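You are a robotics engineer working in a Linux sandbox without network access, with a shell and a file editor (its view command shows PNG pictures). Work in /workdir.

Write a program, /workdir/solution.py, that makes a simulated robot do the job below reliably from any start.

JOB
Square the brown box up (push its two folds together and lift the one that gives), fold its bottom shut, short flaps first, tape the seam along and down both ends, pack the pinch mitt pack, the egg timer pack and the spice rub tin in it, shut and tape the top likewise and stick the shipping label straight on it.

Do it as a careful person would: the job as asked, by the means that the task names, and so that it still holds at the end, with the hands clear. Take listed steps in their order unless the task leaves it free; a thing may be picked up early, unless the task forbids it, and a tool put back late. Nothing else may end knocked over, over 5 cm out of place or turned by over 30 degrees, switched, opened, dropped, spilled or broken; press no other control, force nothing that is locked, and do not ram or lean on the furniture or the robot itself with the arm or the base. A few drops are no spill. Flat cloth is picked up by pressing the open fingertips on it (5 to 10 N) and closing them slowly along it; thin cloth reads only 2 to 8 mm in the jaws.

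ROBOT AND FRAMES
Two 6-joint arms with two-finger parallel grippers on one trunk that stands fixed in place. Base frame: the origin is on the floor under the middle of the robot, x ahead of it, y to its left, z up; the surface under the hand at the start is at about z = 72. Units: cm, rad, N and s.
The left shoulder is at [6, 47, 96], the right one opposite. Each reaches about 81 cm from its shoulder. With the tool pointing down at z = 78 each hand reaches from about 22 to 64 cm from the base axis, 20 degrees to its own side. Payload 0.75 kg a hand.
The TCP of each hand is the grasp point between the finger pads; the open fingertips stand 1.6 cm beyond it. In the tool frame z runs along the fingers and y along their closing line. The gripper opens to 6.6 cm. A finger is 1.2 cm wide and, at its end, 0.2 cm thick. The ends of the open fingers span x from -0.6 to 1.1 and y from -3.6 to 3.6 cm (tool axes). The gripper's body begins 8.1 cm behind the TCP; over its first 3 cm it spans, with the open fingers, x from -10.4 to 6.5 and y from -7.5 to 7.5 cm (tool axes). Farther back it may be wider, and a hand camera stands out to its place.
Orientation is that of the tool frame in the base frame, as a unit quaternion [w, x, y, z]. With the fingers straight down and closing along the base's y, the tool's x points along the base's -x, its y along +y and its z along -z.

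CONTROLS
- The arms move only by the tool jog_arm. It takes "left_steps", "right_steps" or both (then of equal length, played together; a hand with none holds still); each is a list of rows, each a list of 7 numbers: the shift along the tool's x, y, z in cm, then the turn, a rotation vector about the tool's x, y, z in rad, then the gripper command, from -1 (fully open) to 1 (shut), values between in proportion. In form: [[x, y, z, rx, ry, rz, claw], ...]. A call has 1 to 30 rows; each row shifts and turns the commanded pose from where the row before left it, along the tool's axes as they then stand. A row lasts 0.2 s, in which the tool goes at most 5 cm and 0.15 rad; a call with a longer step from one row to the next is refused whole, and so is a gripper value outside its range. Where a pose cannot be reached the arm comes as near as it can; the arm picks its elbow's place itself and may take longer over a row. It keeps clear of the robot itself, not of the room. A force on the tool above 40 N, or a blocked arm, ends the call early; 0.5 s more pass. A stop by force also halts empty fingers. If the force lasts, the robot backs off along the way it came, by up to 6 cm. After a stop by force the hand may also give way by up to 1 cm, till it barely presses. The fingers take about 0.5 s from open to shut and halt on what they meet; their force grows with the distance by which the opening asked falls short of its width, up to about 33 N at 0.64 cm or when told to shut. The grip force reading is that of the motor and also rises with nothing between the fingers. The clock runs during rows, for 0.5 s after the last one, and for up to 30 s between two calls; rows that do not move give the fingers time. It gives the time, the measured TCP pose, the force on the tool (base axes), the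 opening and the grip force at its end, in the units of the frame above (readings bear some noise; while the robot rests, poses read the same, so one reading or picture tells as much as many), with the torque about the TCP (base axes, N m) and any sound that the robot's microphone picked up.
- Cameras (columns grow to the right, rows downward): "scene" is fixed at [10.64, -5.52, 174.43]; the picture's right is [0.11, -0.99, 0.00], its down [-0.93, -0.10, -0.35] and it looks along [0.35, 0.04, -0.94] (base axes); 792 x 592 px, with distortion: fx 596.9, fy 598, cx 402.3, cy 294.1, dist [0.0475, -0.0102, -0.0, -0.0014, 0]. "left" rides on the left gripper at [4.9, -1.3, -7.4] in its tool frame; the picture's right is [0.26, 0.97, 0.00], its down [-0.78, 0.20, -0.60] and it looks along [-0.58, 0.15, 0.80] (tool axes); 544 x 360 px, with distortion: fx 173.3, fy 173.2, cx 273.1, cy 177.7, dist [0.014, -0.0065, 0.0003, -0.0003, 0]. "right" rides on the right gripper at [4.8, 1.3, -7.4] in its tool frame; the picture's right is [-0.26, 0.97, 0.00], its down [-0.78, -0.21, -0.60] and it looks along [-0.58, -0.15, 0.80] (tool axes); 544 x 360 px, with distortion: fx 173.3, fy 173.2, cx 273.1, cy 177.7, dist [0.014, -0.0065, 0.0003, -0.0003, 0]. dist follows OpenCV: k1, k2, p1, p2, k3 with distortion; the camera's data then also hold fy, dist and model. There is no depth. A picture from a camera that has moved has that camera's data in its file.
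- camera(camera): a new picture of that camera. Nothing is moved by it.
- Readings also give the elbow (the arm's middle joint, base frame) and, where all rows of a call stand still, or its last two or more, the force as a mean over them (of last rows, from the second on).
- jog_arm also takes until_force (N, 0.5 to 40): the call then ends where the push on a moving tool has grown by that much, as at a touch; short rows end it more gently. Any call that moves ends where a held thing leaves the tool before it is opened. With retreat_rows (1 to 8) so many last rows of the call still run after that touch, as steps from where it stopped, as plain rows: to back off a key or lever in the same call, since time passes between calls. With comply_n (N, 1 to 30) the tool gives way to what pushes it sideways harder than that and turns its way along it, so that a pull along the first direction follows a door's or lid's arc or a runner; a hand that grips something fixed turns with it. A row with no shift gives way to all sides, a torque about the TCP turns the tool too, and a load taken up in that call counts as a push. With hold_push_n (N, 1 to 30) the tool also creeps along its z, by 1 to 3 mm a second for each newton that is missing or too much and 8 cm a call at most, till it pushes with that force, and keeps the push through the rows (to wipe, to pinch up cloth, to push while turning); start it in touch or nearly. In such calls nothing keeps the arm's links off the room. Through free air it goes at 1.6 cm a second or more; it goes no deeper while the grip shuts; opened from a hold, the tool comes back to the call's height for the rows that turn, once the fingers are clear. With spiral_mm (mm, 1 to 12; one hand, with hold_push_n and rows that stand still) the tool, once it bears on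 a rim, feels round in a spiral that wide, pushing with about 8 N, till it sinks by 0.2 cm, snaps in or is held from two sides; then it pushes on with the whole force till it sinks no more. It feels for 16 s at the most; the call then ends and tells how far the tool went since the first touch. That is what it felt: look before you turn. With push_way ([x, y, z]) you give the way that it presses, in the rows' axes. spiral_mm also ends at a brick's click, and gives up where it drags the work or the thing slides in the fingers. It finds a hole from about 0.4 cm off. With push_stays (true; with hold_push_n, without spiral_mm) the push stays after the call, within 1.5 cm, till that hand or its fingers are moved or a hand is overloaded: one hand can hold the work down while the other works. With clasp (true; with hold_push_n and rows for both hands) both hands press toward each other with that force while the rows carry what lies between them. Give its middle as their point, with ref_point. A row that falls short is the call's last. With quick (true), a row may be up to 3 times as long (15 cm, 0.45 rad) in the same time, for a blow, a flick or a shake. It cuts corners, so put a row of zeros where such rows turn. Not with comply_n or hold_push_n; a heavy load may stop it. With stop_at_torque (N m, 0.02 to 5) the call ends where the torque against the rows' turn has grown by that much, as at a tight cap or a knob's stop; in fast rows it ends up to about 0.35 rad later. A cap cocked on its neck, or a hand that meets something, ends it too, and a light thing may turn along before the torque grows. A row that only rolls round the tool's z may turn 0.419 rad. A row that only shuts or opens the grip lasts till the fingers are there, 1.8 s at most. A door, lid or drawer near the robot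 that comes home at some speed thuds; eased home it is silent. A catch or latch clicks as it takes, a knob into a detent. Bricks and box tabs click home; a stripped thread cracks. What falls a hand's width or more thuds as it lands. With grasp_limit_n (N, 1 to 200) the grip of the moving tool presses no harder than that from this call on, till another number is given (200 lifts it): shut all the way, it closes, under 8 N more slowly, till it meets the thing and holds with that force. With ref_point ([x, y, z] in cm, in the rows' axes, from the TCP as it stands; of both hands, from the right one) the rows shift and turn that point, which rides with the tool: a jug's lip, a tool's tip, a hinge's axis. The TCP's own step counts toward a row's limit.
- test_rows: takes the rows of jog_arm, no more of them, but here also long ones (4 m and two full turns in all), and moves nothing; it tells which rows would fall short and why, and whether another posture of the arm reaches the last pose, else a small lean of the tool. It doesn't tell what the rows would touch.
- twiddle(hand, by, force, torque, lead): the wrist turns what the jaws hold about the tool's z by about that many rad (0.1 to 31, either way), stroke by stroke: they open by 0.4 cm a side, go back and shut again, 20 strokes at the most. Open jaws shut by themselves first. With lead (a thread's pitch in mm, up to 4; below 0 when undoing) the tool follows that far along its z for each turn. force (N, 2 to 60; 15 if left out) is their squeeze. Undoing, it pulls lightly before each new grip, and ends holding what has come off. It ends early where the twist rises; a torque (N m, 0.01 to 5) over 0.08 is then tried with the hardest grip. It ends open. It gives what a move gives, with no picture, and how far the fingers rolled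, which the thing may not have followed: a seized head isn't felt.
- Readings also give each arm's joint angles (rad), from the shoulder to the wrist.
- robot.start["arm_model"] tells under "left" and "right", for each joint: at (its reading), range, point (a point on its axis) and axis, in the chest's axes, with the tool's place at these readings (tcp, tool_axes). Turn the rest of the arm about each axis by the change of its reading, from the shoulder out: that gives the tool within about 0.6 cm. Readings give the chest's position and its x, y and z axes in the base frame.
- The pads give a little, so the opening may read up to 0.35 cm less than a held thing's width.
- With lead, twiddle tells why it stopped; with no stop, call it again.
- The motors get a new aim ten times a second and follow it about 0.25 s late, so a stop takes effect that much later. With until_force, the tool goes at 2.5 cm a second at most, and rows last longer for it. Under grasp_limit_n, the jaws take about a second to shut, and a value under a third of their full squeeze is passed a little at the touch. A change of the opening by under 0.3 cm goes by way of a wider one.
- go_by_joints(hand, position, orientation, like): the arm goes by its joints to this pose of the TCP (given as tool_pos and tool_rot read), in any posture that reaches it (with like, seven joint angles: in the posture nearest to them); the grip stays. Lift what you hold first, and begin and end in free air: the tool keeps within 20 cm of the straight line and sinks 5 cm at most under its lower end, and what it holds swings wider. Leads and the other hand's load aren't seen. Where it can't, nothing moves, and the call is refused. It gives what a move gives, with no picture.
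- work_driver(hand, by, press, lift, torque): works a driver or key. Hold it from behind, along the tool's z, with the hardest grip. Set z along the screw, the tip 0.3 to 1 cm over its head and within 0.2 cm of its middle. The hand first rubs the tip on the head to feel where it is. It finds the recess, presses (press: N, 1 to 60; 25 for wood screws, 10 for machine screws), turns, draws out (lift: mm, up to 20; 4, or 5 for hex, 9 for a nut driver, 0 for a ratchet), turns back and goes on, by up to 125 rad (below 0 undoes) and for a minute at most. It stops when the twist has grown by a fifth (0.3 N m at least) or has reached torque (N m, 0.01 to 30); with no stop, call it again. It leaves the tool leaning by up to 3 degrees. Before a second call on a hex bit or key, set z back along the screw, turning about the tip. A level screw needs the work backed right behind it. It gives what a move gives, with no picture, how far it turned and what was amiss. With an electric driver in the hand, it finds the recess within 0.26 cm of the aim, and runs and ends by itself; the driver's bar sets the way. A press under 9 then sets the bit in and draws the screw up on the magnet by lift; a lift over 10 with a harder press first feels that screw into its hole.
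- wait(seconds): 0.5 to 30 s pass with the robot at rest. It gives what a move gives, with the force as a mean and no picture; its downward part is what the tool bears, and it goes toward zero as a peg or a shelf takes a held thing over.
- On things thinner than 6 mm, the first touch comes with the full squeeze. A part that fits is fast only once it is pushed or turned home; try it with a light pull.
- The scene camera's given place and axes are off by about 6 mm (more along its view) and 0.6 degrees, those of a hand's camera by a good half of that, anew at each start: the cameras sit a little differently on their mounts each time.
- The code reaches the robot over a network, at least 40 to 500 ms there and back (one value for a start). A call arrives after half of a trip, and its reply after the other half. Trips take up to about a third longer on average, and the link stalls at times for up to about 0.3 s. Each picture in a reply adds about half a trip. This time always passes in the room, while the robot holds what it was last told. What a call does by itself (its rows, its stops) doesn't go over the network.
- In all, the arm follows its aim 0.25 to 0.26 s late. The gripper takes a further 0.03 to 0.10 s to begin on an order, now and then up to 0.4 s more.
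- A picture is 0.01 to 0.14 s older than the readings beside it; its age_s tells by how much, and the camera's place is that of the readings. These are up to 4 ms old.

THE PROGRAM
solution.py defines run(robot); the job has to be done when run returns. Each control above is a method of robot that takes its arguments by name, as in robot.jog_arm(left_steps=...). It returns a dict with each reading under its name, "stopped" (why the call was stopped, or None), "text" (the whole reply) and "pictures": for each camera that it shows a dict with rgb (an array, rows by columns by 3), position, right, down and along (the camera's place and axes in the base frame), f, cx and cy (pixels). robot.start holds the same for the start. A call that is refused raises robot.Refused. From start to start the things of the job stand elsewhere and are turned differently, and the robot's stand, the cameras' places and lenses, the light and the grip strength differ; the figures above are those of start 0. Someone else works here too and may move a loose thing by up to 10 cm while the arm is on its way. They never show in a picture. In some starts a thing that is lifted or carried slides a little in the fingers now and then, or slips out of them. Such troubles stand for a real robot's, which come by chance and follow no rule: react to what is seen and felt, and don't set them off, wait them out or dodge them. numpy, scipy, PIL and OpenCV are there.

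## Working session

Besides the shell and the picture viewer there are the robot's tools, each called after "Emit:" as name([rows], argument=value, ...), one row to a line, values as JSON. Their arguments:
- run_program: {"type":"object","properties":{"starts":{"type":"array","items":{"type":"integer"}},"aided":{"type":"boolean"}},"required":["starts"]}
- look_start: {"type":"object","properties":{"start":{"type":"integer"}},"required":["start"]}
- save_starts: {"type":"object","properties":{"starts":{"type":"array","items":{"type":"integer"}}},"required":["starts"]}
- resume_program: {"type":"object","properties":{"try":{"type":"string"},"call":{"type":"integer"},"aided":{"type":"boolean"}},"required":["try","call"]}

Start 0 reads:
clock: 0.0
left_tool_pos: [36.65, 20.06, 101.5]
left_tool_rot: [-0.005, 0.001, 1.0, 0.005]
left_ft_force: [0.0, 0.3, -0.8]
left_wrist_torque: [-0.03, 0.0, 0.03]
left_finger_gap: 6.6
left_grip_force: 0.0
left_joint angles: [0.723, 0.182, 0.0, 1.487, -0.002, 1.489, 0.719]
left_elbow: [14.46, 39.34, 124.41]
right_tool_pos: [38.39, -16.17, 98.66]
right_tool_rot: [-0.005, -0.003, 1.0, -0.005]
right_ft_force: [0.4, 0.8, 0.7]
right_wrist_torque: [0.0, 0.0, 0.02]
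right_finger_gap: 6.6
right_grip_force: 0.1
right_joint angles: [0.761, 0.326, 0.0, 1.374, 0.0, 1.457, 0.756]
right_elbow: [17.12, -36.68, 122.4]
chest position: [-0.0, 0.01, 96.0]
chest axes: [[1.0, 0.0004, 0.0], [-0.0004, 1.0, 0.0], [0.0, 0.0, 1.0]]
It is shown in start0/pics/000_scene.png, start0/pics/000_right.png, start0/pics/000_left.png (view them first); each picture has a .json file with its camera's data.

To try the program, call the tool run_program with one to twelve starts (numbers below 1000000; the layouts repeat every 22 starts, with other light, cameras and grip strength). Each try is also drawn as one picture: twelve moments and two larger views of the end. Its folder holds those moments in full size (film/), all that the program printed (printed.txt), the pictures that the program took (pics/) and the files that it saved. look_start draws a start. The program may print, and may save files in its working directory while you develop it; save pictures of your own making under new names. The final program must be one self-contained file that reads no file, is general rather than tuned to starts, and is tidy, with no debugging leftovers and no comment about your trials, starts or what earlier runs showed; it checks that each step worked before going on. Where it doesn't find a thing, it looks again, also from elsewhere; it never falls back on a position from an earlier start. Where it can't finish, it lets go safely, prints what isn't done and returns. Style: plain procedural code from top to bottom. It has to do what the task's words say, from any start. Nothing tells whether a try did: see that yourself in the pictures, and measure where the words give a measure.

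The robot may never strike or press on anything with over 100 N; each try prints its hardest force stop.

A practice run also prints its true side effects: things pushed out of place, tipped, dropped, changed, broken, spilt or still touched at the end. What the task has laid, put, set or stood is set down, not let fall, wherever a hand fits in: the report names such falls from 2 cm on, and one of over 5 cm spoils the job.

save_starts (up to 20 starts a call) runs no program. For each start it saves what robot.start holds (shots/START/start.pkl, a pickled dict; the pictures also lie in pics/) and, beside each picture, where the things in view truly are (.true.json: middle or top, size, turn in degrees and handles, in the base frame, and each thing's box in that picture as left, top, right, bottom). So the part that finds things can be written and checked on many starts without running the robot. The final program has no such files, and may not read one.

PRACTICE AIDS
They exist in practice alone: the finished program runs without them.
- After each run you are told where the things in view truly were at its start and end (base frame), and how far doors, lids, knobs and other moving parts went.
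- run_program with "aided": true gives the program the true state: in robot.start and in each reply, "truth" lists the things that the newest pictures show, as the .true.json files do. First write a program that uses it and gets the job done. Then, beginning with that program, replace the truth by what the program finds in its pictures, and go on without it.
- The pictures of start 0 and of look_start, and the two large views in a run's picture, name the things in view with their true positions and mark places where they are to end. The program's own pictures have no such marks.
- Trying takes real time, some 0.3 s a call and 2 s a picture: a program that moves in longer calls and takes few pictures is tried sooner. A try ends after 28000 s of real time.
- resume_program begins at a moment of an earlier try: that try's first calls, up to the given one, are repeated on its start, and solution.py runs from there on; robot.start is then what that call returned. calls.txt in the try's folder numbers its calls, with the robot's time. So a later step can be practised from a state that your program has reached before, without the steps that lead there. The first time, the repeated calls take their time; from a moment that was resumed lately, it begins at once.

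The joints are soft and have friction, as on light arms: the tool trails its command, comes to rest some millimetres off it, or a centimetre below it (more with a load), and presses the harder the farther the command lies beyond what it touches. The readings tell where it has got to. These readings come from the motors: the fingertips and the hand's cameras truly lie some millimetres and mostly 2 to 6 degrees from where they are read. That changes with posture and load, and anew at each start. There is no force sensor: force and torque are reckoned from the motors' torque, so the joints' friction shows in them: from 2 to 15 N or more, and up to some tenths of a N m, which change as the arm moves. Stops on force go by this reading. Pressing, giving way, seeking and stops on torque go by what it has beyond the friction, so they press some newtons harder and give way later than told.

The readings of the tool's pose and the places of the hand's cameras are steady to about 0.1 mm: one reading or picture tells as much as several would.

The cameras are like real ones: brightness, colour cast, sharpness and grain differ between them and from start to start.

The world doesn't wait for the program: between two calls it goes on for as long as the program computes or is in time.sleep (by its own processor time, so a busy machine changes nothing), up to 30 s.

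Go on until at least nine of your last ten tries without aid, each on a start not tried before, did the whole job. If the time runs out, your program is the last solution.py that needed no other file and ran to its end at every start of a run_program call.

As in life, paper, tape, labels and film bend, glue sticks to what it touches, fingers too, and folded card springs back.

```bash
cd /workdir; ls -laR . | head -60; nproc; free -g; python3 -V
```

```text
.:
total 16
drwxr-xr-x  4 agent agent 4096 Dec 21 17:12 .
drwxr-xr-x 22 root  root  4096 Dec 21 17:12 ..
drwxr-xr-x  2 agent agent 4096 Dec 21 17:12 pics
drwxr-xr-x  3 agent agent 4096 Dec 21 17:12 start0

./pics:
total 8
drwxr-xr-x 2 agent agent 4096 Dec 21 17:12 .
drwxr-xr-x 4 agent agent 4096 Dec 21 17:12 ..

./start0:
total 12
drwxr-xr-x 3 agent agent 4096 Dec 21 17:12 .
drwxr-xr-x 4 agent agent 4096 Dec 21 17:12 ..
drwxr-xr-x 2 agent agent 4096 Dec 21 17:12 pics

./start0/pics:
total 1120
drwxr-xr-x 2 agent agent   4096 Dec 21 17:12 .
drwxr-xr-x 3 agent agent   4096 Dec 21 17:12 ..
-rw-r--r-- 1 agent agent    273 Jan  1  1970 000_left.json
-rw-r--r-- 1 agent agent 270662 Jan  1  1970 000_left.png
-rw-r--r-- 1 agent agent    275 Jan  1  1970 000_right.json
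-rw-r--r-- 1 agent agent 268605 Jan  1  1970 000_right.png
-rw-r--r-- 1 agent agent    272 Jan  1  1970 000_scene.json
-rw-r--r-- 1 agent agent 580696 Jan  1  1970 000_scene.png
2
               total        used        free      shared  buff/cache   available
Mem:               3           0           3           0           0           3
Swap:              0           0           0
Python 3.13.15
```

View /workdir/start0/pics/000_scene.png

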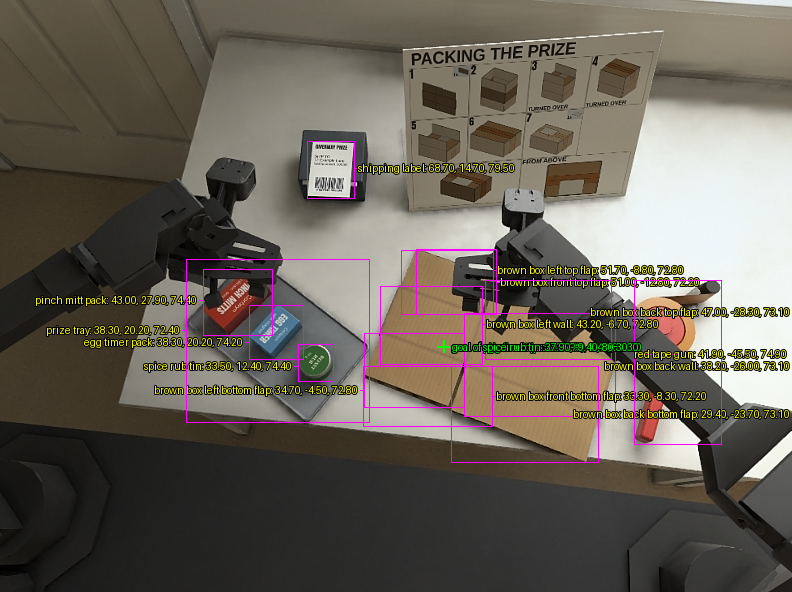

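View /workdir/start0/pics/000_right.png

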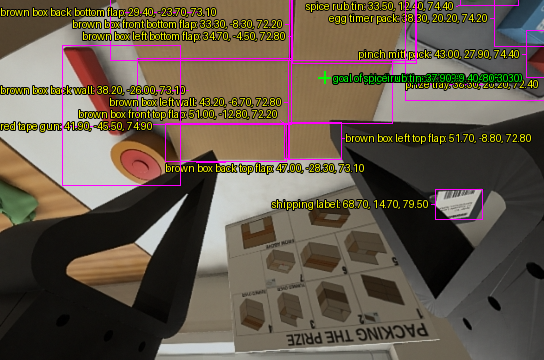

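View /workdir/start0/pics/000_left.png

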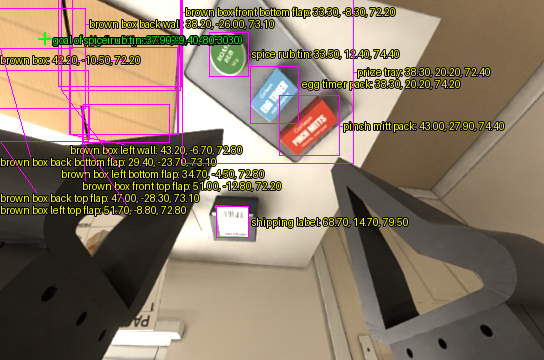

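Emit:
save_starts(starts=[0,1,2,3,4,5,6,7,8,9,10,11,12,13,14,15,16,17,18,19])

```text
shots/0: start.pkl, pics/000_scene.true.json, pics/000_right.true.json, pics/000_left.true.json
shots/1: start.pkl, pics/000_scene.true.json, pics/000_right.true.json, pics/000_left.true.json
shots/2: start.pkl, pics/000_scene.true.json, pics/000_right.true.json, pics/000_left.true.json
shots/3: start.pkl, pics/000_scene.true.json, pics/000_right.true.json, pics/000_left.true.json
shots/4: start.pkl, pics/000_scene.true.json, pics/000_right.true.json, pics/000_left.true.json
shots/5: start.pkl, pics/000_scene.true.json, pics/000_right.true.json, pics/000_left.true.json
shots/6: start.pkl, pics/000_scene.true.json, pics/000_right.true.json, pics/000_left.true.json
shots/7: start.pkl, pics/000_scene.true.json, pics/000_right.true.json, pics/000_left.true.json
shots/8: start.pkl, pics/000_scene.true.json, pics/000_right.true.json, pics/000_left.true.json
shots/9: start.pkl, pics/000_scene.true.json, pics/000_right.true.json, pics/000_left.true.json
shots/10: start.pkl, pics/000_scene.true.json, pics/000_right.true.json, pics/000_left.true.json
shots/11: start.pkl, pics/000_scene.true.json, pics/000_right.true.json, pics/000_left.true.json
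shots/12: start.pkl, pics/000_scene.true.json, pics/000_right.true.json, pics/000_left.true.json
shots/13: start.pkl, pics/000_scene.true.json, pics/000_right.true.json, pics/000_left.true.json
shots/14: start.pkl, pics/000_scene.true.json, pics/000_right.true.json, pics/000_left.true.json
shots/15: start.pkl, pics/000_scene.true.json, pics/000_right.true.json, pics/000_left.true.json
shots/16: start.pkl, pics/000_scene.true.json, pics/000_right.true.json, pics/000_left.true.json
shots/17: start.pkl, pics/000_scene.true.json, pics/000_right.true.json, pics/000_left.true.json
shots/18: start.pkl, pics/000_scene.true.json, pics/000_right.true.json, pics/000_left.true.json
shots/19: start.pkl, pics/000_scene.true.json, pics/000_right.true.json, pics/000_left.true.json
```

```bash
cd /workdir; cat start0/pics/*.json; python3 -c "import cv2,scipy,numpy;print(cv2.__version__,scipy.__version__,numpy.__version__)"; pip list 2>/dev/null
```

```text
{"position": [31.77, 18.71, 108.98], "right": [-0.2535, 0.9672, 0.015], "down": [0.7822, 0.1958, 0.5914], "along": [0.5691, 0.1617, -0.8063], "f": 173.3, "cx": 273.1, "cy": 177.7, "fy": 173.2, "dist": [0.014, -0.0065, 0.0003, -0.0003, 0], "model": "radial", "age_s": 0.039}{"position": [33.55, -14.88, 106.05], "right": [0.2517, 0.9677, -0.0119], "down": [0.7831, -0.1964, 0.59], "along": [0.5687, -0.1578, -0.8073], "f": 173.3, "cx": 273.1, "cy": 177.7, "fy": 173.2, "dist": [0.014, -0.0065, 0.0003, -0.0003, 0], "model": "radial", "age_s": 0.019}{"position": [10.64, -5.52, 174.43], "right": [0.1081, -0.9941, 0.0], "down": [-0.9295, -0.1011, -0.3546], "along": [0.3526, 0.0383, -0.935], "f": 596.9, "cx": 402.3, "cy": 294.1, "fy": 598.0, "dist": [0.0475, -0.0102, -0.0, -0.0014, 0], "model": "radial", "age_s": 0.114}4.12.0 1.16.1 2.3.5
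```

Emit:
save_starts(starts=[20,21,22,23,24,25,26,27,28,29,30,31,32,33,34,35,36,37,38,39])

```text
shots/20: start.pkl, pics/000_scene.true.json, pics/000_right.true.json, pics/000_left.true.json
shots/21: start.pkl, pics/000_scene.true.json, pics/000_right.true.json, pics/000_left.true.json
shots/22: start.pkl, pics/000_scene.true.json, pics/000_right.true.json, pics/000_left.true.json
shots/23: start.pkl, pics/000_scene.true.json, pics/000_right.true.json, pics/000_left.true.json
shots/24: start.pkl, pics/000_scene.true.json, pics/000_right.true.json, pics/000_left.true.json
shots/25: start.pkl, pics/000_scene.true.json, pics/000_right.true.json, pics/000_left.true.json
shots/26: start.pkl, pics/000_scene.true.json, pics/000_right.true.json, pics/000_left.true.json
shots/27: start.pkl, pics/000_scene.true.json, pics/000_right.true.json, pics/000_left.true.json
shots/28: start.pkl, pics/000_scene.true.json, pics/000_right.true.json, pics/000_left.true.json
shots/29: start.pkl, pics/000_scene.true.json, pics/000_right.true.json, pics/000_left.true.json
shots/30: start.pkl, pics/000_scene.true.json, pics/000_right.true.json, pics/000_left.true.json
shots/31: start.pkl, pics/000_scene.true.json, pics/000_right.true.json, pics/000_left.true.json
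shots/32: start.pkl, pics/000_scene.true.json, pics/000_right.true.json, pics/000_left.true.json
shots/33: start.pkl, pics/000_scene.true.json, pics/000_right.true.json, pics/000_left.true.json
shots/34: start.pkl, pics/000_scene.true.json, pics/000_right.true.json, pics/000_left.true.json
shots/35: start.pkl, pics/000_scene.true.json, pics/000_right.true.json, pics/000_left.true.json
shots/36: start.pkl, pics/000_scene.true.json, pics/000_right.true.json, pics/000_left.true.json
shots/37: start.pkl, pics/000_scene.true.json, pics/000_right.true.json, pics/000_left.true.json
shots/38: start.pkl, pics/000_scene.true.json, pics/000_right.true.json, pics/000_left.true.json
shots/39: start.pkl, pics/000_scene.true.json, pics/000_right.true.json, pics/000_left.true.json
```

```bash
cd /workdir; ls shots/0 shots/0/pics; cat shots/0/pics/000_scene.true.json; python3 -c "
import pickle,pprint
d=pickle.load(open('shots/0/start.pkl','rb'))
for k,v in d.items():
    if k=='pictures':
        for c,p in v.items(): print(c,{a:(b.shape if hasattr(b,'shape') and b.ndim>1 else b) for a,b in p.items()})
    else: print(k,':',v)
"
```

```text
shots/0:
pics
start.pkl

shots/0/pics:
000_left.json
000_left.png
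000_left.true.json
000_right.json
000_right.png
000_right.true.json
000_scene.json
000_scene.png
000_scene.true.json
{"time_s": 0.0, "things": [{"name": "brown box", "centre": [42.2, -10.5, 72.2], "size": [24.0, 10.1, 0.4], "yaw": -104.0, "tilt": 0, "foot_top_z": [72.0, 72.4]}, {"name": "pinch mitt pack", "centre": [43.0, 27.9, 74.4], "size": [10.5, 5.2, 4.0], "yaw": 145.0, "tilt": 0, "foot_top_z": [72.4, 76.4], "box": [203, 269, 272, 335]}, {"name": "brown box inside", "top": [37.9, -9.4, 80.3], "size": [22.8, 14.8], "yaw": -104.0}, {"name": "egg timer pack", "centre": [38.3, 20.2, 74.2], "size": [7.5, 5.0, 3.6], "yaw": 148.0, "tilt": 0, "foot_top_z": [72.4, 76.0], "box": [249, 305, 303, 359]}, {"name": "spice rub tin", "centre": [33.5, 12.4, 74.4], "size": [5.6, 5.6, 4.0], "yaw": 148.0, "tilt": 0, "foot_top_z": [72.4, 76.4], "box": [298, 344, 333, 381]}, {"name": "shipping label", "centre": [68.7, 14.7, 79.5], "size": [7.6, 11.4, 0.0], "yaw": -86.0, "tilt": 0, "foot_top_z": [79.4, 79.6], "box": [307, 141, 354, 198]}, {"name": "brown box back wall", "centre": [38.2, -26.0, 73.1], "moves": "turns", "axis": [-0.97, 0.25, 0.0], "pivot": [35.2, -37.6, 72.9], "now": 178.0, "shut_open": [90.0, 0.0], "box": [464, 313, 615, 416]}, {"name": "brown box left wall", "centre": [43.2, -6.7, 72.8], "moves": "turns", "axis": [-0.97, 0.25, 0.0], "pivot": [41.2, -14.4, 72.9], "now": 2.0, "shut_open": [90.0, 0.0], "box": [380, 286, 482, 364]}, {"name": "brown box front bottom flap", "centre": [33.3, -8.3, 72.2], "handles": [[31.2, -3.7, 72.2]], "moves": "turns", "axis": [0.25, 0.97, 0.0], "pivot": [37.3, -9.3, 72.2], "now": -0.0, "shut_open": [90.0, 0.0], "box": [363, 366, 492, 426]}, {"name": "brown box back bottom flap", "centre": [29.4, -23.7, 73.1], "handles": [[25.3, -26.7, 73.1]], "moves":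 "turns", "axis": [-0.25, -0.97, 0.0], "pivot": [33.3, -24.8, 73.1], "now": 0.0, "shut_open": [90.0, 0.0], "box": [451, 366, 598, 462]}, {"name": "brown box left bottom flap", "centre": [34.7, -4.5, 72.8], "handles": [[31.0, -6.1, 72.9]], "moves": "turns", "axis": [-0.25, -0.97, 0.03], "pivot": [38.7, -5.5, 72.8], "now": 0.0, "shut_open": [90.0, 0.0], "box": [364, 333, 464, 407]}, {"name": "prize tray", "centre": [38.3, 20.2, 72.4], "size": [17.0, 29.0, 0.8], "yaw": 148.0, "tilt": 0, "foot_top_z": [72.0, 72.8], "box": [186, 259, 369, 422]}, {"name": "brown box front top flap", "centre": [51.0, -12.8, 72.2], "handles": [[54.2, -13.6, 72.2]], "moves": "turns", "axis": [-0.25, -0.97, 0.0], "pivot": [47.1, -11.8, 72.2], "now": 0.0, "shut_open": [90.0, 0.0], "box": [416, 249, 496, 314]}, {"name": "brown box back top flap", "centre": [47.0, -28.3, 73.1], "handles": [[50.2, -29.1, 73.1]], "moves": "turns", "axis": [0.25, 0.97, 0.0], "pivot": [43.1, -27.3, 73.1], "now": 0.0, "shut_open": [90.0, 0.0], "box": [485, 280, 611, 359]}, {"name": "brown box left top flap", "centre": [51.7, -8.8, 72.8], "handles": [[54.8, -9.6, 72.8]], "moves": "turns", "axis": [0.25, 0.97, -0.03], "pivot": [47.7, -7.8, 72.8], "now": 0.0, "shut_open": [90.0, 0.0], "box": [401, 250, 493, 314]}, {"name": "red tape gun", "centre": [41.9, -45.5, 74.9], "size": [30.7, 12.5, 5.8], "yaw": -17.0, "tilt": 0, "foot_top_z": [72.0, 77.8], "handles": [[32.5, -44.4, 74.9]], "box": [634, 280, 721, 444]}]}stopped : None
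text : clock: 0.0
left_tool_pos: [36.65, 20.06, 101.5]
left_tool_rot: [-0.005, 0.001, 1.0, 0.005]
left_ft_force: [0.0, 0.3, -0.8]
left_wrist_torque: [-0.03, 0.0, 0.03]
left_finger_gap: 6.6
left_grip_force: 0.0
left_joint angles: [0.723, 0.182, 0.0, 1.487, -0.002, 1.489, 0.719]
left_elbow: [14.46, 39.34, 124.41]
right_tool_pos: [38.39, -16.17, 98.66]
right_tool_rot: [-0.005, -0.003, 1.0, -0.005]
right_ft_force: [0.4, 0.8, 0.7]
right_wrist_torque: [0.0, 0.0, 0.02]
right_finger_gap: 6.6
right_grip_force: 0.1
right_joint angles: [0.761, 0.326, 0.0, 1.374, 0.0, 1.457, 0.756]
right_elbow: [17.12, -36.68, 122.4]
chest position: [-0.0, 0.01, 96.0]
chest axes: [[1.0, 0.0004, 0.0], [-0.0004, 1.0, 0.0], [0.0, 0.0, 1.0]]
clock : 0.0
left_tool_pos : [36.65, 20.06, 101.5]
left_tool_rot : [-0.005, 0.001, 1.0, 0.005]
left_ft_force : [0.0, 0.3, -0.8]
left_wrist_torque : [-0.03, 0.0, 0.03]
left_finger_gap : 6.6
left_grip_force : 0.0
left_joint angles : [0.723, 0.182, 0.0, 1.487, -0.002, 1.489, 0.719]
left_elbow : [14.46, 39.34, 124.41]
right_tool_pos : [38.39, -16.17, 98.66]
right_tool_rot : [-0.005, -0.003, 1.0, -0.005]
right_ft_force : [0.4, 0.8, 0.7]
right_wrist_torque : [0.0, 0.0, 0.02]
right_finger_gap : 6.6
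right_grip_force : 0.1
right_joint angles : [0.761, 0.326, 0.0, 1.374, 0.0, 1.457, 0.756]
right_elbow : [17.12, -36.68, 122.4]
chest position : [-0.0, 0.01, 96.0]
chest axes : [[1.0, 0.0004, 0.0], [-0.0004, 1.0, 0.0], [0.0, 0.0, 1.0]]
scene {'position': array([ 10.64,  -5.52, 174.43]), 'right': array([ 0.1081, -0.9941,  0.    ]), 'down': array([-0.9295, -0.1011, -0.3546]), 'along': array([ 0.3526,  0.0383, -0.935 ]), 'f': 596.9, 'cx': 402.3, 'cy': 294.1, 'fy': 598.0, 'dist': array([ 0.0475, -0.0102, -0.    , -0.0014,  0.    ]), 'model': 'radial', 'age_s': 0.114, 'rgb': (592, 792, 3)}
right {'position': array([ 33.55, -14.88, 106.05]), 'right': array([ 0.2517,  0.9677, -0.0119]), 'down': array([ 0.7831, -0.1964,  0.59  ]), 'along': array([ 0.5687, -0.1578, -0.8073]), 'f': 173.3, 'cx': 273.1, 'cy': 177.7, 'fy': 173.2, 'dist': array([ 0.014 , -0.0065,  0.0003, -0.0003,  0.    ]), 'model': 'radial', 'age_s': 0.019, 'rgb': (360, 544, 3)}
left {'position': array([ 31.77,  18.71, 108.98]), 'right': array([-0.2535,  0.9672,  0.015 ]), 'down': array([0.7822, 0.1958, 0.5914]), 'along': array([ 0.5691,  0.1617, -0.8063]), 'f': 173.3, 'cx': 273.1, 'cy': 177.7, 'fy': 173.2, 'dist': array([ 0.014 , -0.0065,  0.0003, -0.0003,  0.    ]), 'model': 'radial', 'age_s': 0.039, 'rgb': (360, 544, 3)}
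arm_model : {'left': {'at': [0.72222, 0.18186, 0.0, 1.48737, -0.00105, 1.48824, 0.71925], 'range': [[-3.05433, 3.05433], [-1.81514, 1.22173], [0.0, 0.0], [0.03491, 3.10669], [-3.05433, 3.05433], [-1.8326, 2.19911], [-3.05433, 3.05433]], 'point': [[6.0, 47.0, -4.8], [6.0, 47.0, 0.0], [6.0, 47.0, 0.0], [14.47, 39.54, 28.43], [29.4, 26.39, 26.46], [36.87, 19.81, 25.48], [36.75, 19.93, 15.01]], 'axis': [[0.0, 0.0, -1.0], [0.661, 0.7504, 0.0], [0.0, 0.0, 0.0], [0.661, 0.7504, 0.0], [-0.7467, 0.6578, 0.0983], [0.6611, 0.7503, 0.0011], [0.0112, -0.0113, 0.9999]], 'slides': [False, False, False, False, False, False, False], 'tcp': [36.65, 20.03, 5.51], 'tool_axes': [[-0.9999, 0.0022, 0.0104], [0.0023, 0.9999, 0.0113], [-0.0104, 0.0113, -0.9999]]}, 'right': {'at': [0.76044, 0.3269, 0.0, 1.3734, 0.0, 1.45735, 0.75485], 'range': [[-3.05433, 3.05433], [-1.81514, 1.22173], [0.0, 0.0], [0.03491, 3.10669], [-3.05433, 3.05433], [-1.8326, 2.19911], [-3.05433, 3.05433]], 'point': [[6.0, -47.0, -4.81], [6.0, -47.0, 0.0], [6.0, -47.0, 0.0], [17.07, -36.47, 26.5], [31.43, -22.8, 23.92], [38.62, -15.97, 22.63], [38.5, -16.08, 12.15]], 'axis': [[0.0, 0.0, 1.0], [-0.6892, 0.7245, 0.0], [0.0, 0.0, 0.0], [-0.6892, 0.7245, 0.0], [0.7185, 0.6835, -0.1291], [-0.6892, 0.7245, 0.0], [-0.0116, -0.011, -0.9999]], 'slides': [False, False, False, False, False, False, False], 'tcp': [38.39, -16.19, 2.66], 'tool_axes': [[-0.9999, -0.0047, 0.0109], [-0.0048, 0.9999, -0.0109], [-0.0108, -0.011, -0.9999]]}}
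```

```bash
cd /workdir; mkdir -p dev view; cat > dev/tab.py <<'E'
import json,glob,pickle
for s in range(40):
    T={}
    for c in ('left','right','scene'):
        for t in json.load(open(f'shots/{s}/pics/000_{c}.true.json'))['things']: T[t['name']]=t
    d=pickle.load(open(f'shots/{s}/start.pkl','rb'))
    print('==',s, d['scene']['position'], d['scene']['f'], d['left_tool_pos'], d['right_tool_pos'], d['chest position'])
    for n,t in T.items():
        if 'size' in t: print('   ',n,t.get('centre',t.get('top')),t['size'],t['yaw'],t.get('handles',''))
E
python3 dev/tab.py | head -230
```

```text
Traceback (most recent call last):
  File "/workdir/dev/tab.py", line 7, in <module>
    print('==',s, d['scene']['position'], d['scene']['f'], d['left_tool_pos'], d['right_tool_pos'], d['chest position'])
                  ~^^^^^^^^^
KeyError: 'scene'
```

```bash
cd /workdir; python3 -c "
import cv2,numpy as np
ims=[cv2.imread(f'shots/{s}/pics/000_scene.png') for s in range(22)]
for k in range(4):
    L=ims[k*6:k*6+6]
    while len(L)<6: L.append(np.zeros_like(ims[0]))
    cv2.imwrite(f'view/m{k}.png',np.vstack([np.hstack(L[:2]),np.hstack(L[2:4]),np.hstack(L[4:])]))
cv2.imwrite('view/card.png',cv2.resize(ims[0][20:220,390:680],None,fx=5,fy=5,interpolation=cv2.INTER_CUBIC))
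"
```

```text
(no output)
```

View /workdir/view/card.png

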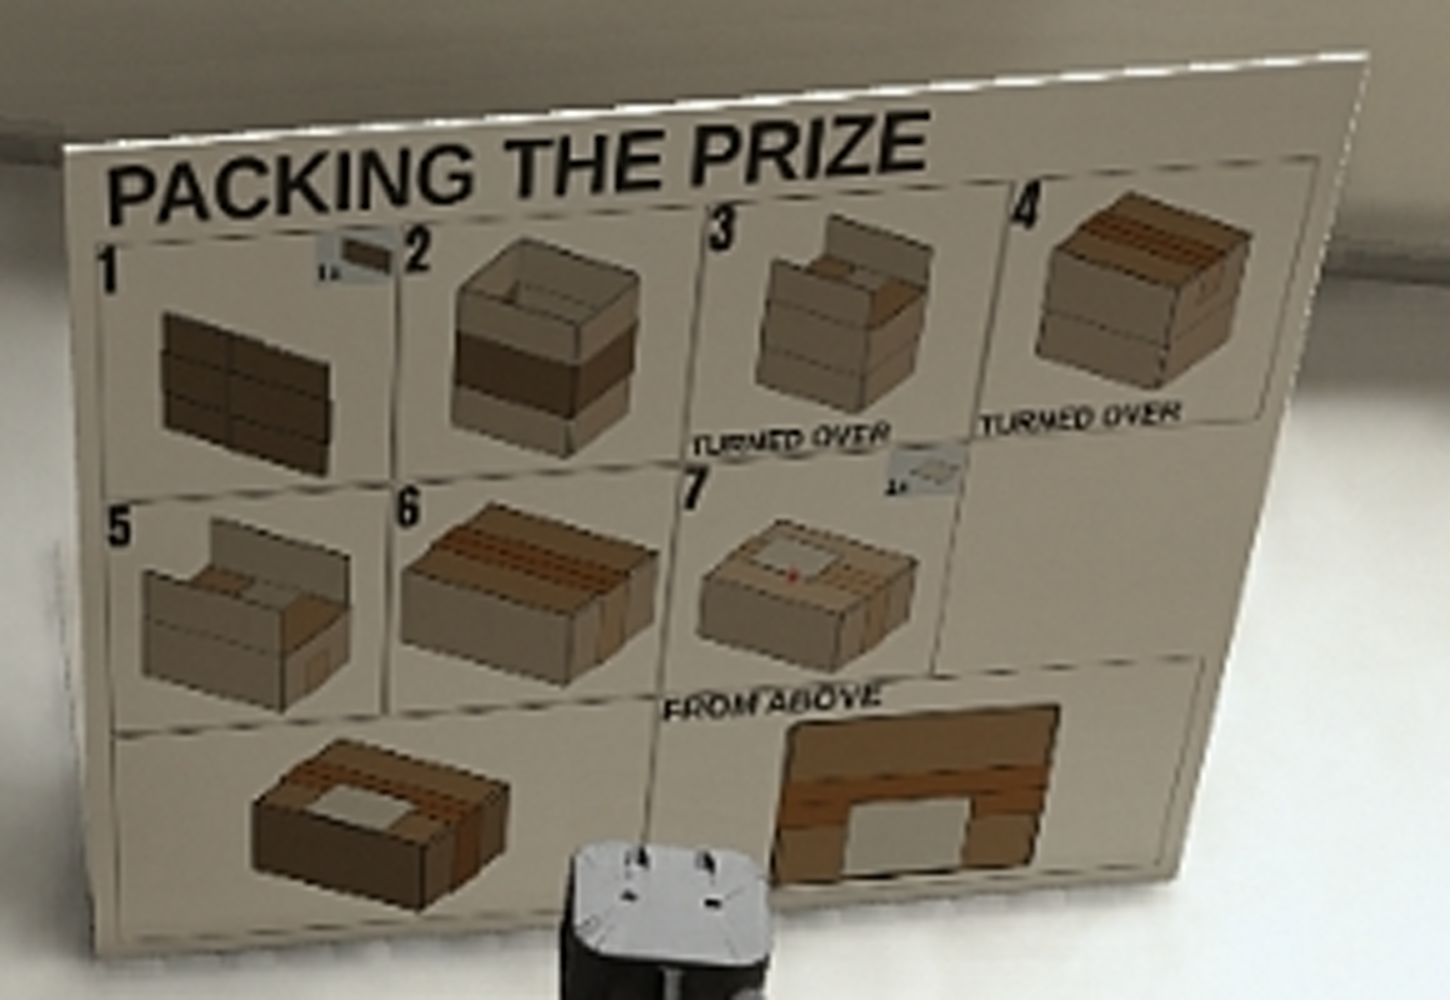

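View /workdir/view/m0.png

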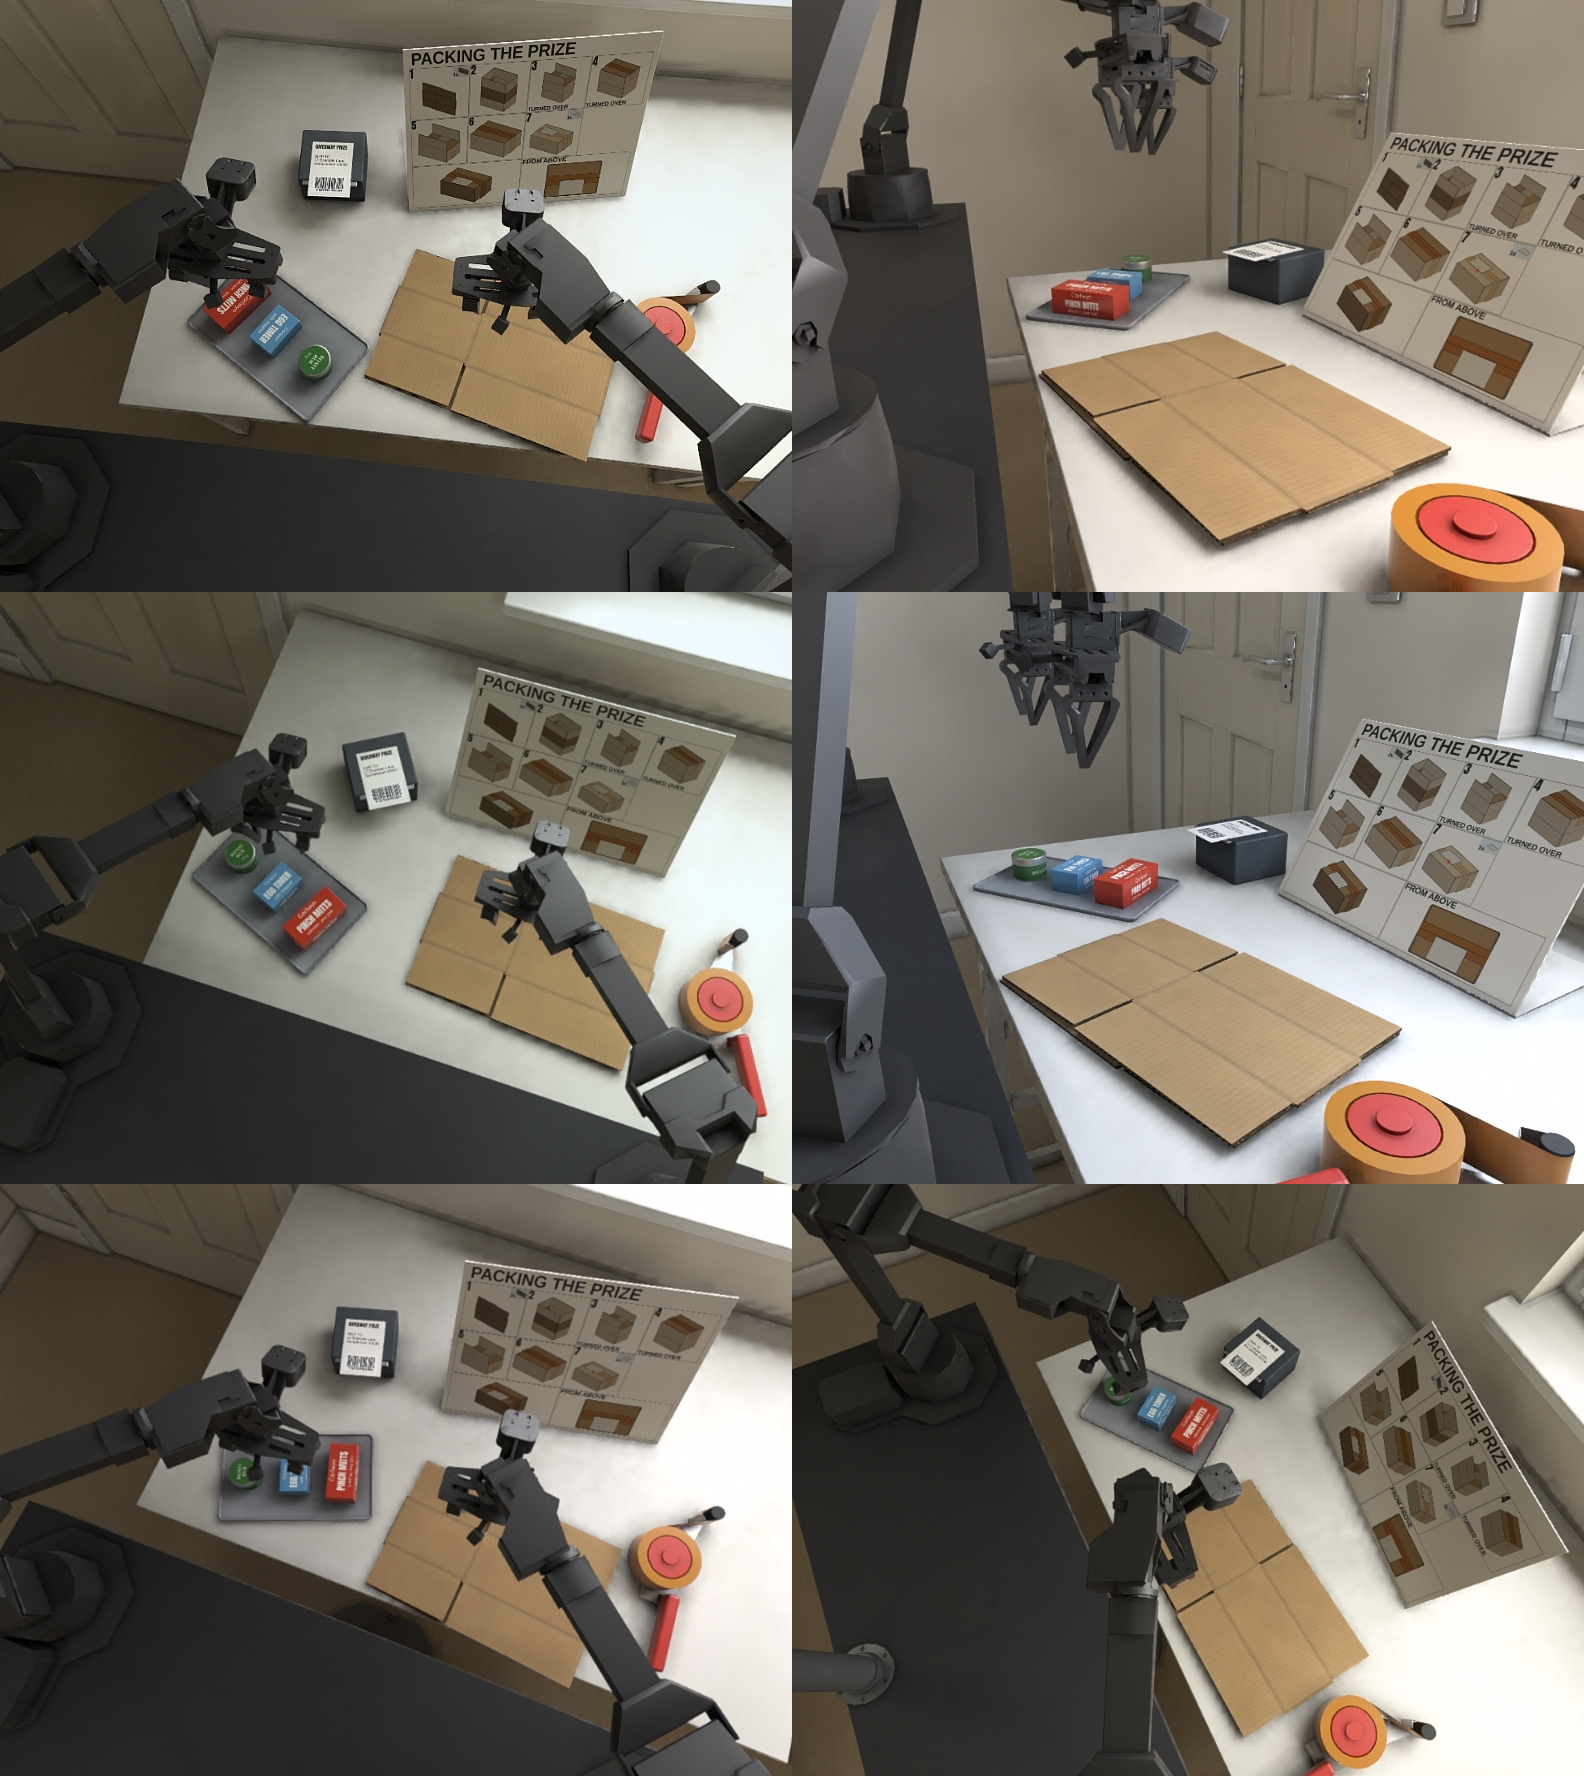

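```bash
cd /workdir; cat > dev/tab.py <<'E'
import json,glob,pickle
import numpy as np
for s in range(40):
    T={}
    for c in ('left','right','scene'):
        for t in json.load(open(f'shots/{s}/pics/000_{c}.true.json'))['things']: T[t['name']]=t
    d=pickle.load(open(f'shots/{s}/start.pkl','rb'))
    p=d['pictures']['scene']
    o=f"{s:2d} cam{np.round(p['position']).astype(int).tolist()} f{p['f']:.0f} "
    for n,k in (('brown box','B'),('red tape gun','G'),('shipping label','L'),('prize tray','T'),('pinch mitt pack','m'),('egg timer pack','e'),('spice rub tin','s')):
        t=T.get(n)
        if t: o+=f"{k}({t['centre'][0]:.0f},{t['centre'][1]:.0f},{t['yaw']:.0f}) "
    print(o)
sz={}
for s in range(40):
    for t in json.load(open(f'shots/{s}/pics/000_scene.true.json'))['things']:
        if 'size' in t: sz.setdefault(t['name'],set()).add((tuple(t['size']),t.get('centre',t.get('top'))[2]))
print(sz)
E
python3 dev/tab.py
```

```text
 0 cam[11, -6, 174] f597 B(42,-10,-104) G(42,-46,-17) L(69,15,-86) T(38,20,148) m(43,28,145) e(38,20,148) s(34,12,148) 
 1 cam[17, -84, 107] f704 L(63,20,-68) T(39,27,-36) m(34,19,-40) e(39,27,-36) s(45,34,-36) 
 2 cam[3, -9, 209] f785 B(42,-13,-94) L(63,15,-59) T(39,26,-22) m(36,18,-26) e(39,26,-22) s(42,35,-22) 
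 3 cam[11, -83, 117] f718 B(40,-11,-73) L(67,18,-83) T(42,22,41) m(47,15,37) e(42,22,41) s(36,29,41) 
 4 cam[21, -6, 175] f552 B(37,-9,-95) L(66,20,-74) T(39,24,21) m(42,15,18) e(39,24,21) s(36,32,21) 
 5 cam[23, -25, 177] f546 B(40,-8,-87) L(64,26,-73) T(42,26,36) m(47,19,32) e(42,26,36) s(36,34,36) 
 6 cam[22, -10, 178] f616 B(41,-8,-90) L(65,21,-90) T(44,30,81) m(52,29,77) e(44,30,81) s(34,32,81) 
 7 cam[25, 77, 138] f770 B(42,-9,-81) G(43,-44,15) L(66,17,-78) T(43,23,38) m(48,16,35) e(43,23,38) s(37,30,38) 
 8 cam[14, 9, 174] f576 B(44,-9,-87) L(67,22,-112) T(41,22,23) m(44,14,19) e(41,22,23) s(37,30,23) 
 9 cam[26, 21, 169] f590 B(39,-17,-82) L(63,13,-72) T(44,15,-4) m(44,6,-8) e(44,15,-4) s(45,24,-4) 
10 cam[17, -15, 174] f536 B(31,-16,-64) L(61,16,-102) T(39,18,140) m(45,25,136) e(39,18,140) s(33,11,140) 
11 cam[1, 18, 185] f586 B(39,-9,-92) L(65,18,-87) m(36,18,-95) e(45,18,-91) s(54,18,-91) 
12 cam[3, 76, 122] f752 B(47,-7,-91) L(64,13,-77) T(40,24,-144) m(34,31,-147) e(40,24,-144) s(45,16,-144) 
13 cam[-20, 44, 118] f785 B(44,-12,-112) L(66,12,-74) T(42,17,-98) m(33,18,-101) e(42,17,-98) s(52,16,-98) 
14 cam[11, -22, 174] f594 B(36,-19,-66) L(65,8,-111) T(38,13,133) m(45,19,129) e(38,13,133) s(32,6,133) 
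15 cam[0, -5, 225] f778 L(65,11,-90) m(50,24,109) e(42,20,113) s(34,17,113) 
16 cam[42, -76, 151] f536 B(38,-18,-86) L(68,14,-78) T(42,19,-29) m(38,11,-33) e(42,19,-29) s(46,27,-29) 
17 cam[13, -120, 134] f785 B(39,-16,-63) L(66,19,-119) m(35,11,-95) e(44,11,-91) s(53,11,-91) 
18 cam[36, -58, 156] f529 B(44,-9,-90) L(62,26,-85) T(46,20,174) m(47,29,170) e(46,20,174) s(45,11,174) 
19 cam[22, -6, 178] f630 B(41,-14,-90) L(65,16,-90) T(41,23,12) m(43,15,8) e(41,23,12) s(39,32,12) 
20 cam[11, -15, 178] f663 B(28,-31,-68) L(54,2,-79) T(34,9,14) m(37,1,11) e(34,9,14) s(32,18,14) 
21 cam[13, 2, 174] f605 B(45,-21,-115) L(64,10,-74) T(39,14,156) m(42,22,152) e(39,14,156) s(35,6,156) 
22 cam[12, 0, 175] f594 B(42,-11,-104) G(42,-46,-17) L(69,15,-86) T(38,20,148) m(43,28,145) e(38,20,148) s(34,12,148) 
23 cam[17, -118, 117] f785 L(63,20,-68) T(39,27,-36) m(34,19,-40) e(39,27,-36) s(45,34,-36) 
24 cam[18, 18, 175] f546 B(42,-13,-94) L(63,15,-59) T(39,26,-22) m(36,18,-26) e(39,26,-22) s(42,35,-22) 
25 cam[18, -118, 132] f785 B(40,-11,-73) L(67,18,-83) T(42,22,41) m(47,15,37) e(42,22,41) s(36,29,41) 
26 cam[7, 4, 171] f619 B(37,-9,-95) L(66,20,-74) T(39,24,21) m(42,15,18) e(39,24,21) s(36,32,21) 
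27 cam[5, -84, 106] f785 L(64,26,-73) T(42,26,36) m(47,19,32) e(42,26,36) s(36,34,36) 
28 cam[24, -29, 172] f546 B(41,-8,-90) L(65,21,-90) T(44,30,81) m(52,29,77) e(44,30,81) s(34,32,81) 
29 cam[9, -86, 108] f785 B(42,-9,-81) L(66,17,-78) T(43,23,38) m(48,16,35) e(43,23,38) s(37,30,38) 
30 cam[3, -78, 114] f742 B(44,-9,-87) L(67,22,-112) m(44,14,19) e(41,22,23) s(37,30,23) 
31 cam[4, -81, 119] f664 B(39,-17,-82) L(63,13,-72) T(44,15,-4) m(44,6,-8) e(44,15,-4) s(45,24,-4) 
32 cam[4, -16, 170] f555 B(31,-16,-64) L(61,16,-102) T(39,18,140) m(45,25,136) e(39,18,140) s(33,11,140) 
33 cam[25, 18, 171] f496 B(39,-9,-92) L(65,18,-87) T(45,18,-91) m(36,18,-95) e(45,18,-91) s(54,18,-91) 
34 cam[18, 81, 125] f757 B(47,-7,-91) L(64,13,-77) T(40,24,-144) m(34,31,-147) e(40,24,-144) s(45,16,-144) 
35 cam[-10, 37, 140] f736 B(44,-12,-112) L(66,12,-74) T(42,17,-98) m(33,18,-101) e(42,17,-98) s(52,16,-98) 
36 cam[7, -89, 121] f702 B(36,-19,-66) L(65,8,-111) T(38,13,133) m(45,19,129) e(38,13,133) s(32,6,133) 
37 cam[2, -86, 108] f694 L(65,11,-90) m(50,24,109) e(42,20,113) s(34,17,113) 
38 cam[50, -92, 126] f650 B(38,-18,-86) L(68,14,-78) T(42,19,-29) m(38,11,-33) e(42,19,-29) s(46,27,-29) 
39 cam[11, -124, 123] f785 B(39,-16,-63) L(66,19,-119) T(44,11,-91) m(35,11,-95) e(44,11,-91) s(53,11,-91) 
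{'brown box': {((24.0, 10.1, 0.4), 72.2)}, 'pinch mitt pack': {((10.5, 5.2, 4.0), 74.4)}, 'brown box inside': {((22.8, 14.8), 80.3)}, 'egg timer pack': {((7.5, 5.0, 3.6), 74.2)}, 'spice rub tin': {((5.6, 5.6, 4.0), 74.4)}, 'shipping label': {((7.6, 11.4, 0.0), 79.5)}, 'prize tray': {((17.0, 29.0, 0.8), 72.4)}, 'red tape gun': {((30.7, 12.5, 5.8), 74.9)}, 'label feeder': {((12.0, 11.8, 7.5), 75.7)}, 'box leaflet': {((42.0, 19.3, 26.5), 85.3)}}
```

Emit:
look_start(start=3)

```text
clock: 0.0
left_tool_pos: [35.51, 22.02, 100.53]
left_tool_rot: [-0.005, 0.001, 1.0, 0.005]
left_ft_force: [0.0, -0.8, -0.3]
left_wrist_torque: [0.05, 0.04, 0.0]
left_finger_gap: 6.62
left_grip_force: 0.1
left_joint angles: [0.703, 0.113, 0.0, 1.613, 0.0, 1.431, 0.7]
left_elbow: [13.43, 40.91, 125.17]
right_tool_pos: [33.9, -9.37, 101.12]
right_tool_rot: [-0.004, -0.003, 1.0, -0.007]
right_ft_force: [-0.1, 0.1, -0.8]
right_wrist_torque: [0.0, -0.05, -0.02]
right_finger_gap: 6.6
right_grip_force: 0.0
right_joint angles: [0.932, 0.4, 0.0, 1.178, -0.002, 1.581, 0.927]
right_elbow: [16.29, -33.18, 121.35]
chest position: [-0.0, -0.03, 96.01]
chest axes: [[1.0, 0.0004, 0.0], [-0.0004, 1.0, 0.0], [0.0, 0.0, 1.0]]
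pictures: runs/003_start3/pics/000_scene.png, runs/003_start3/pics/000_right.png, runs/003_start3/pics/000_left.png
```

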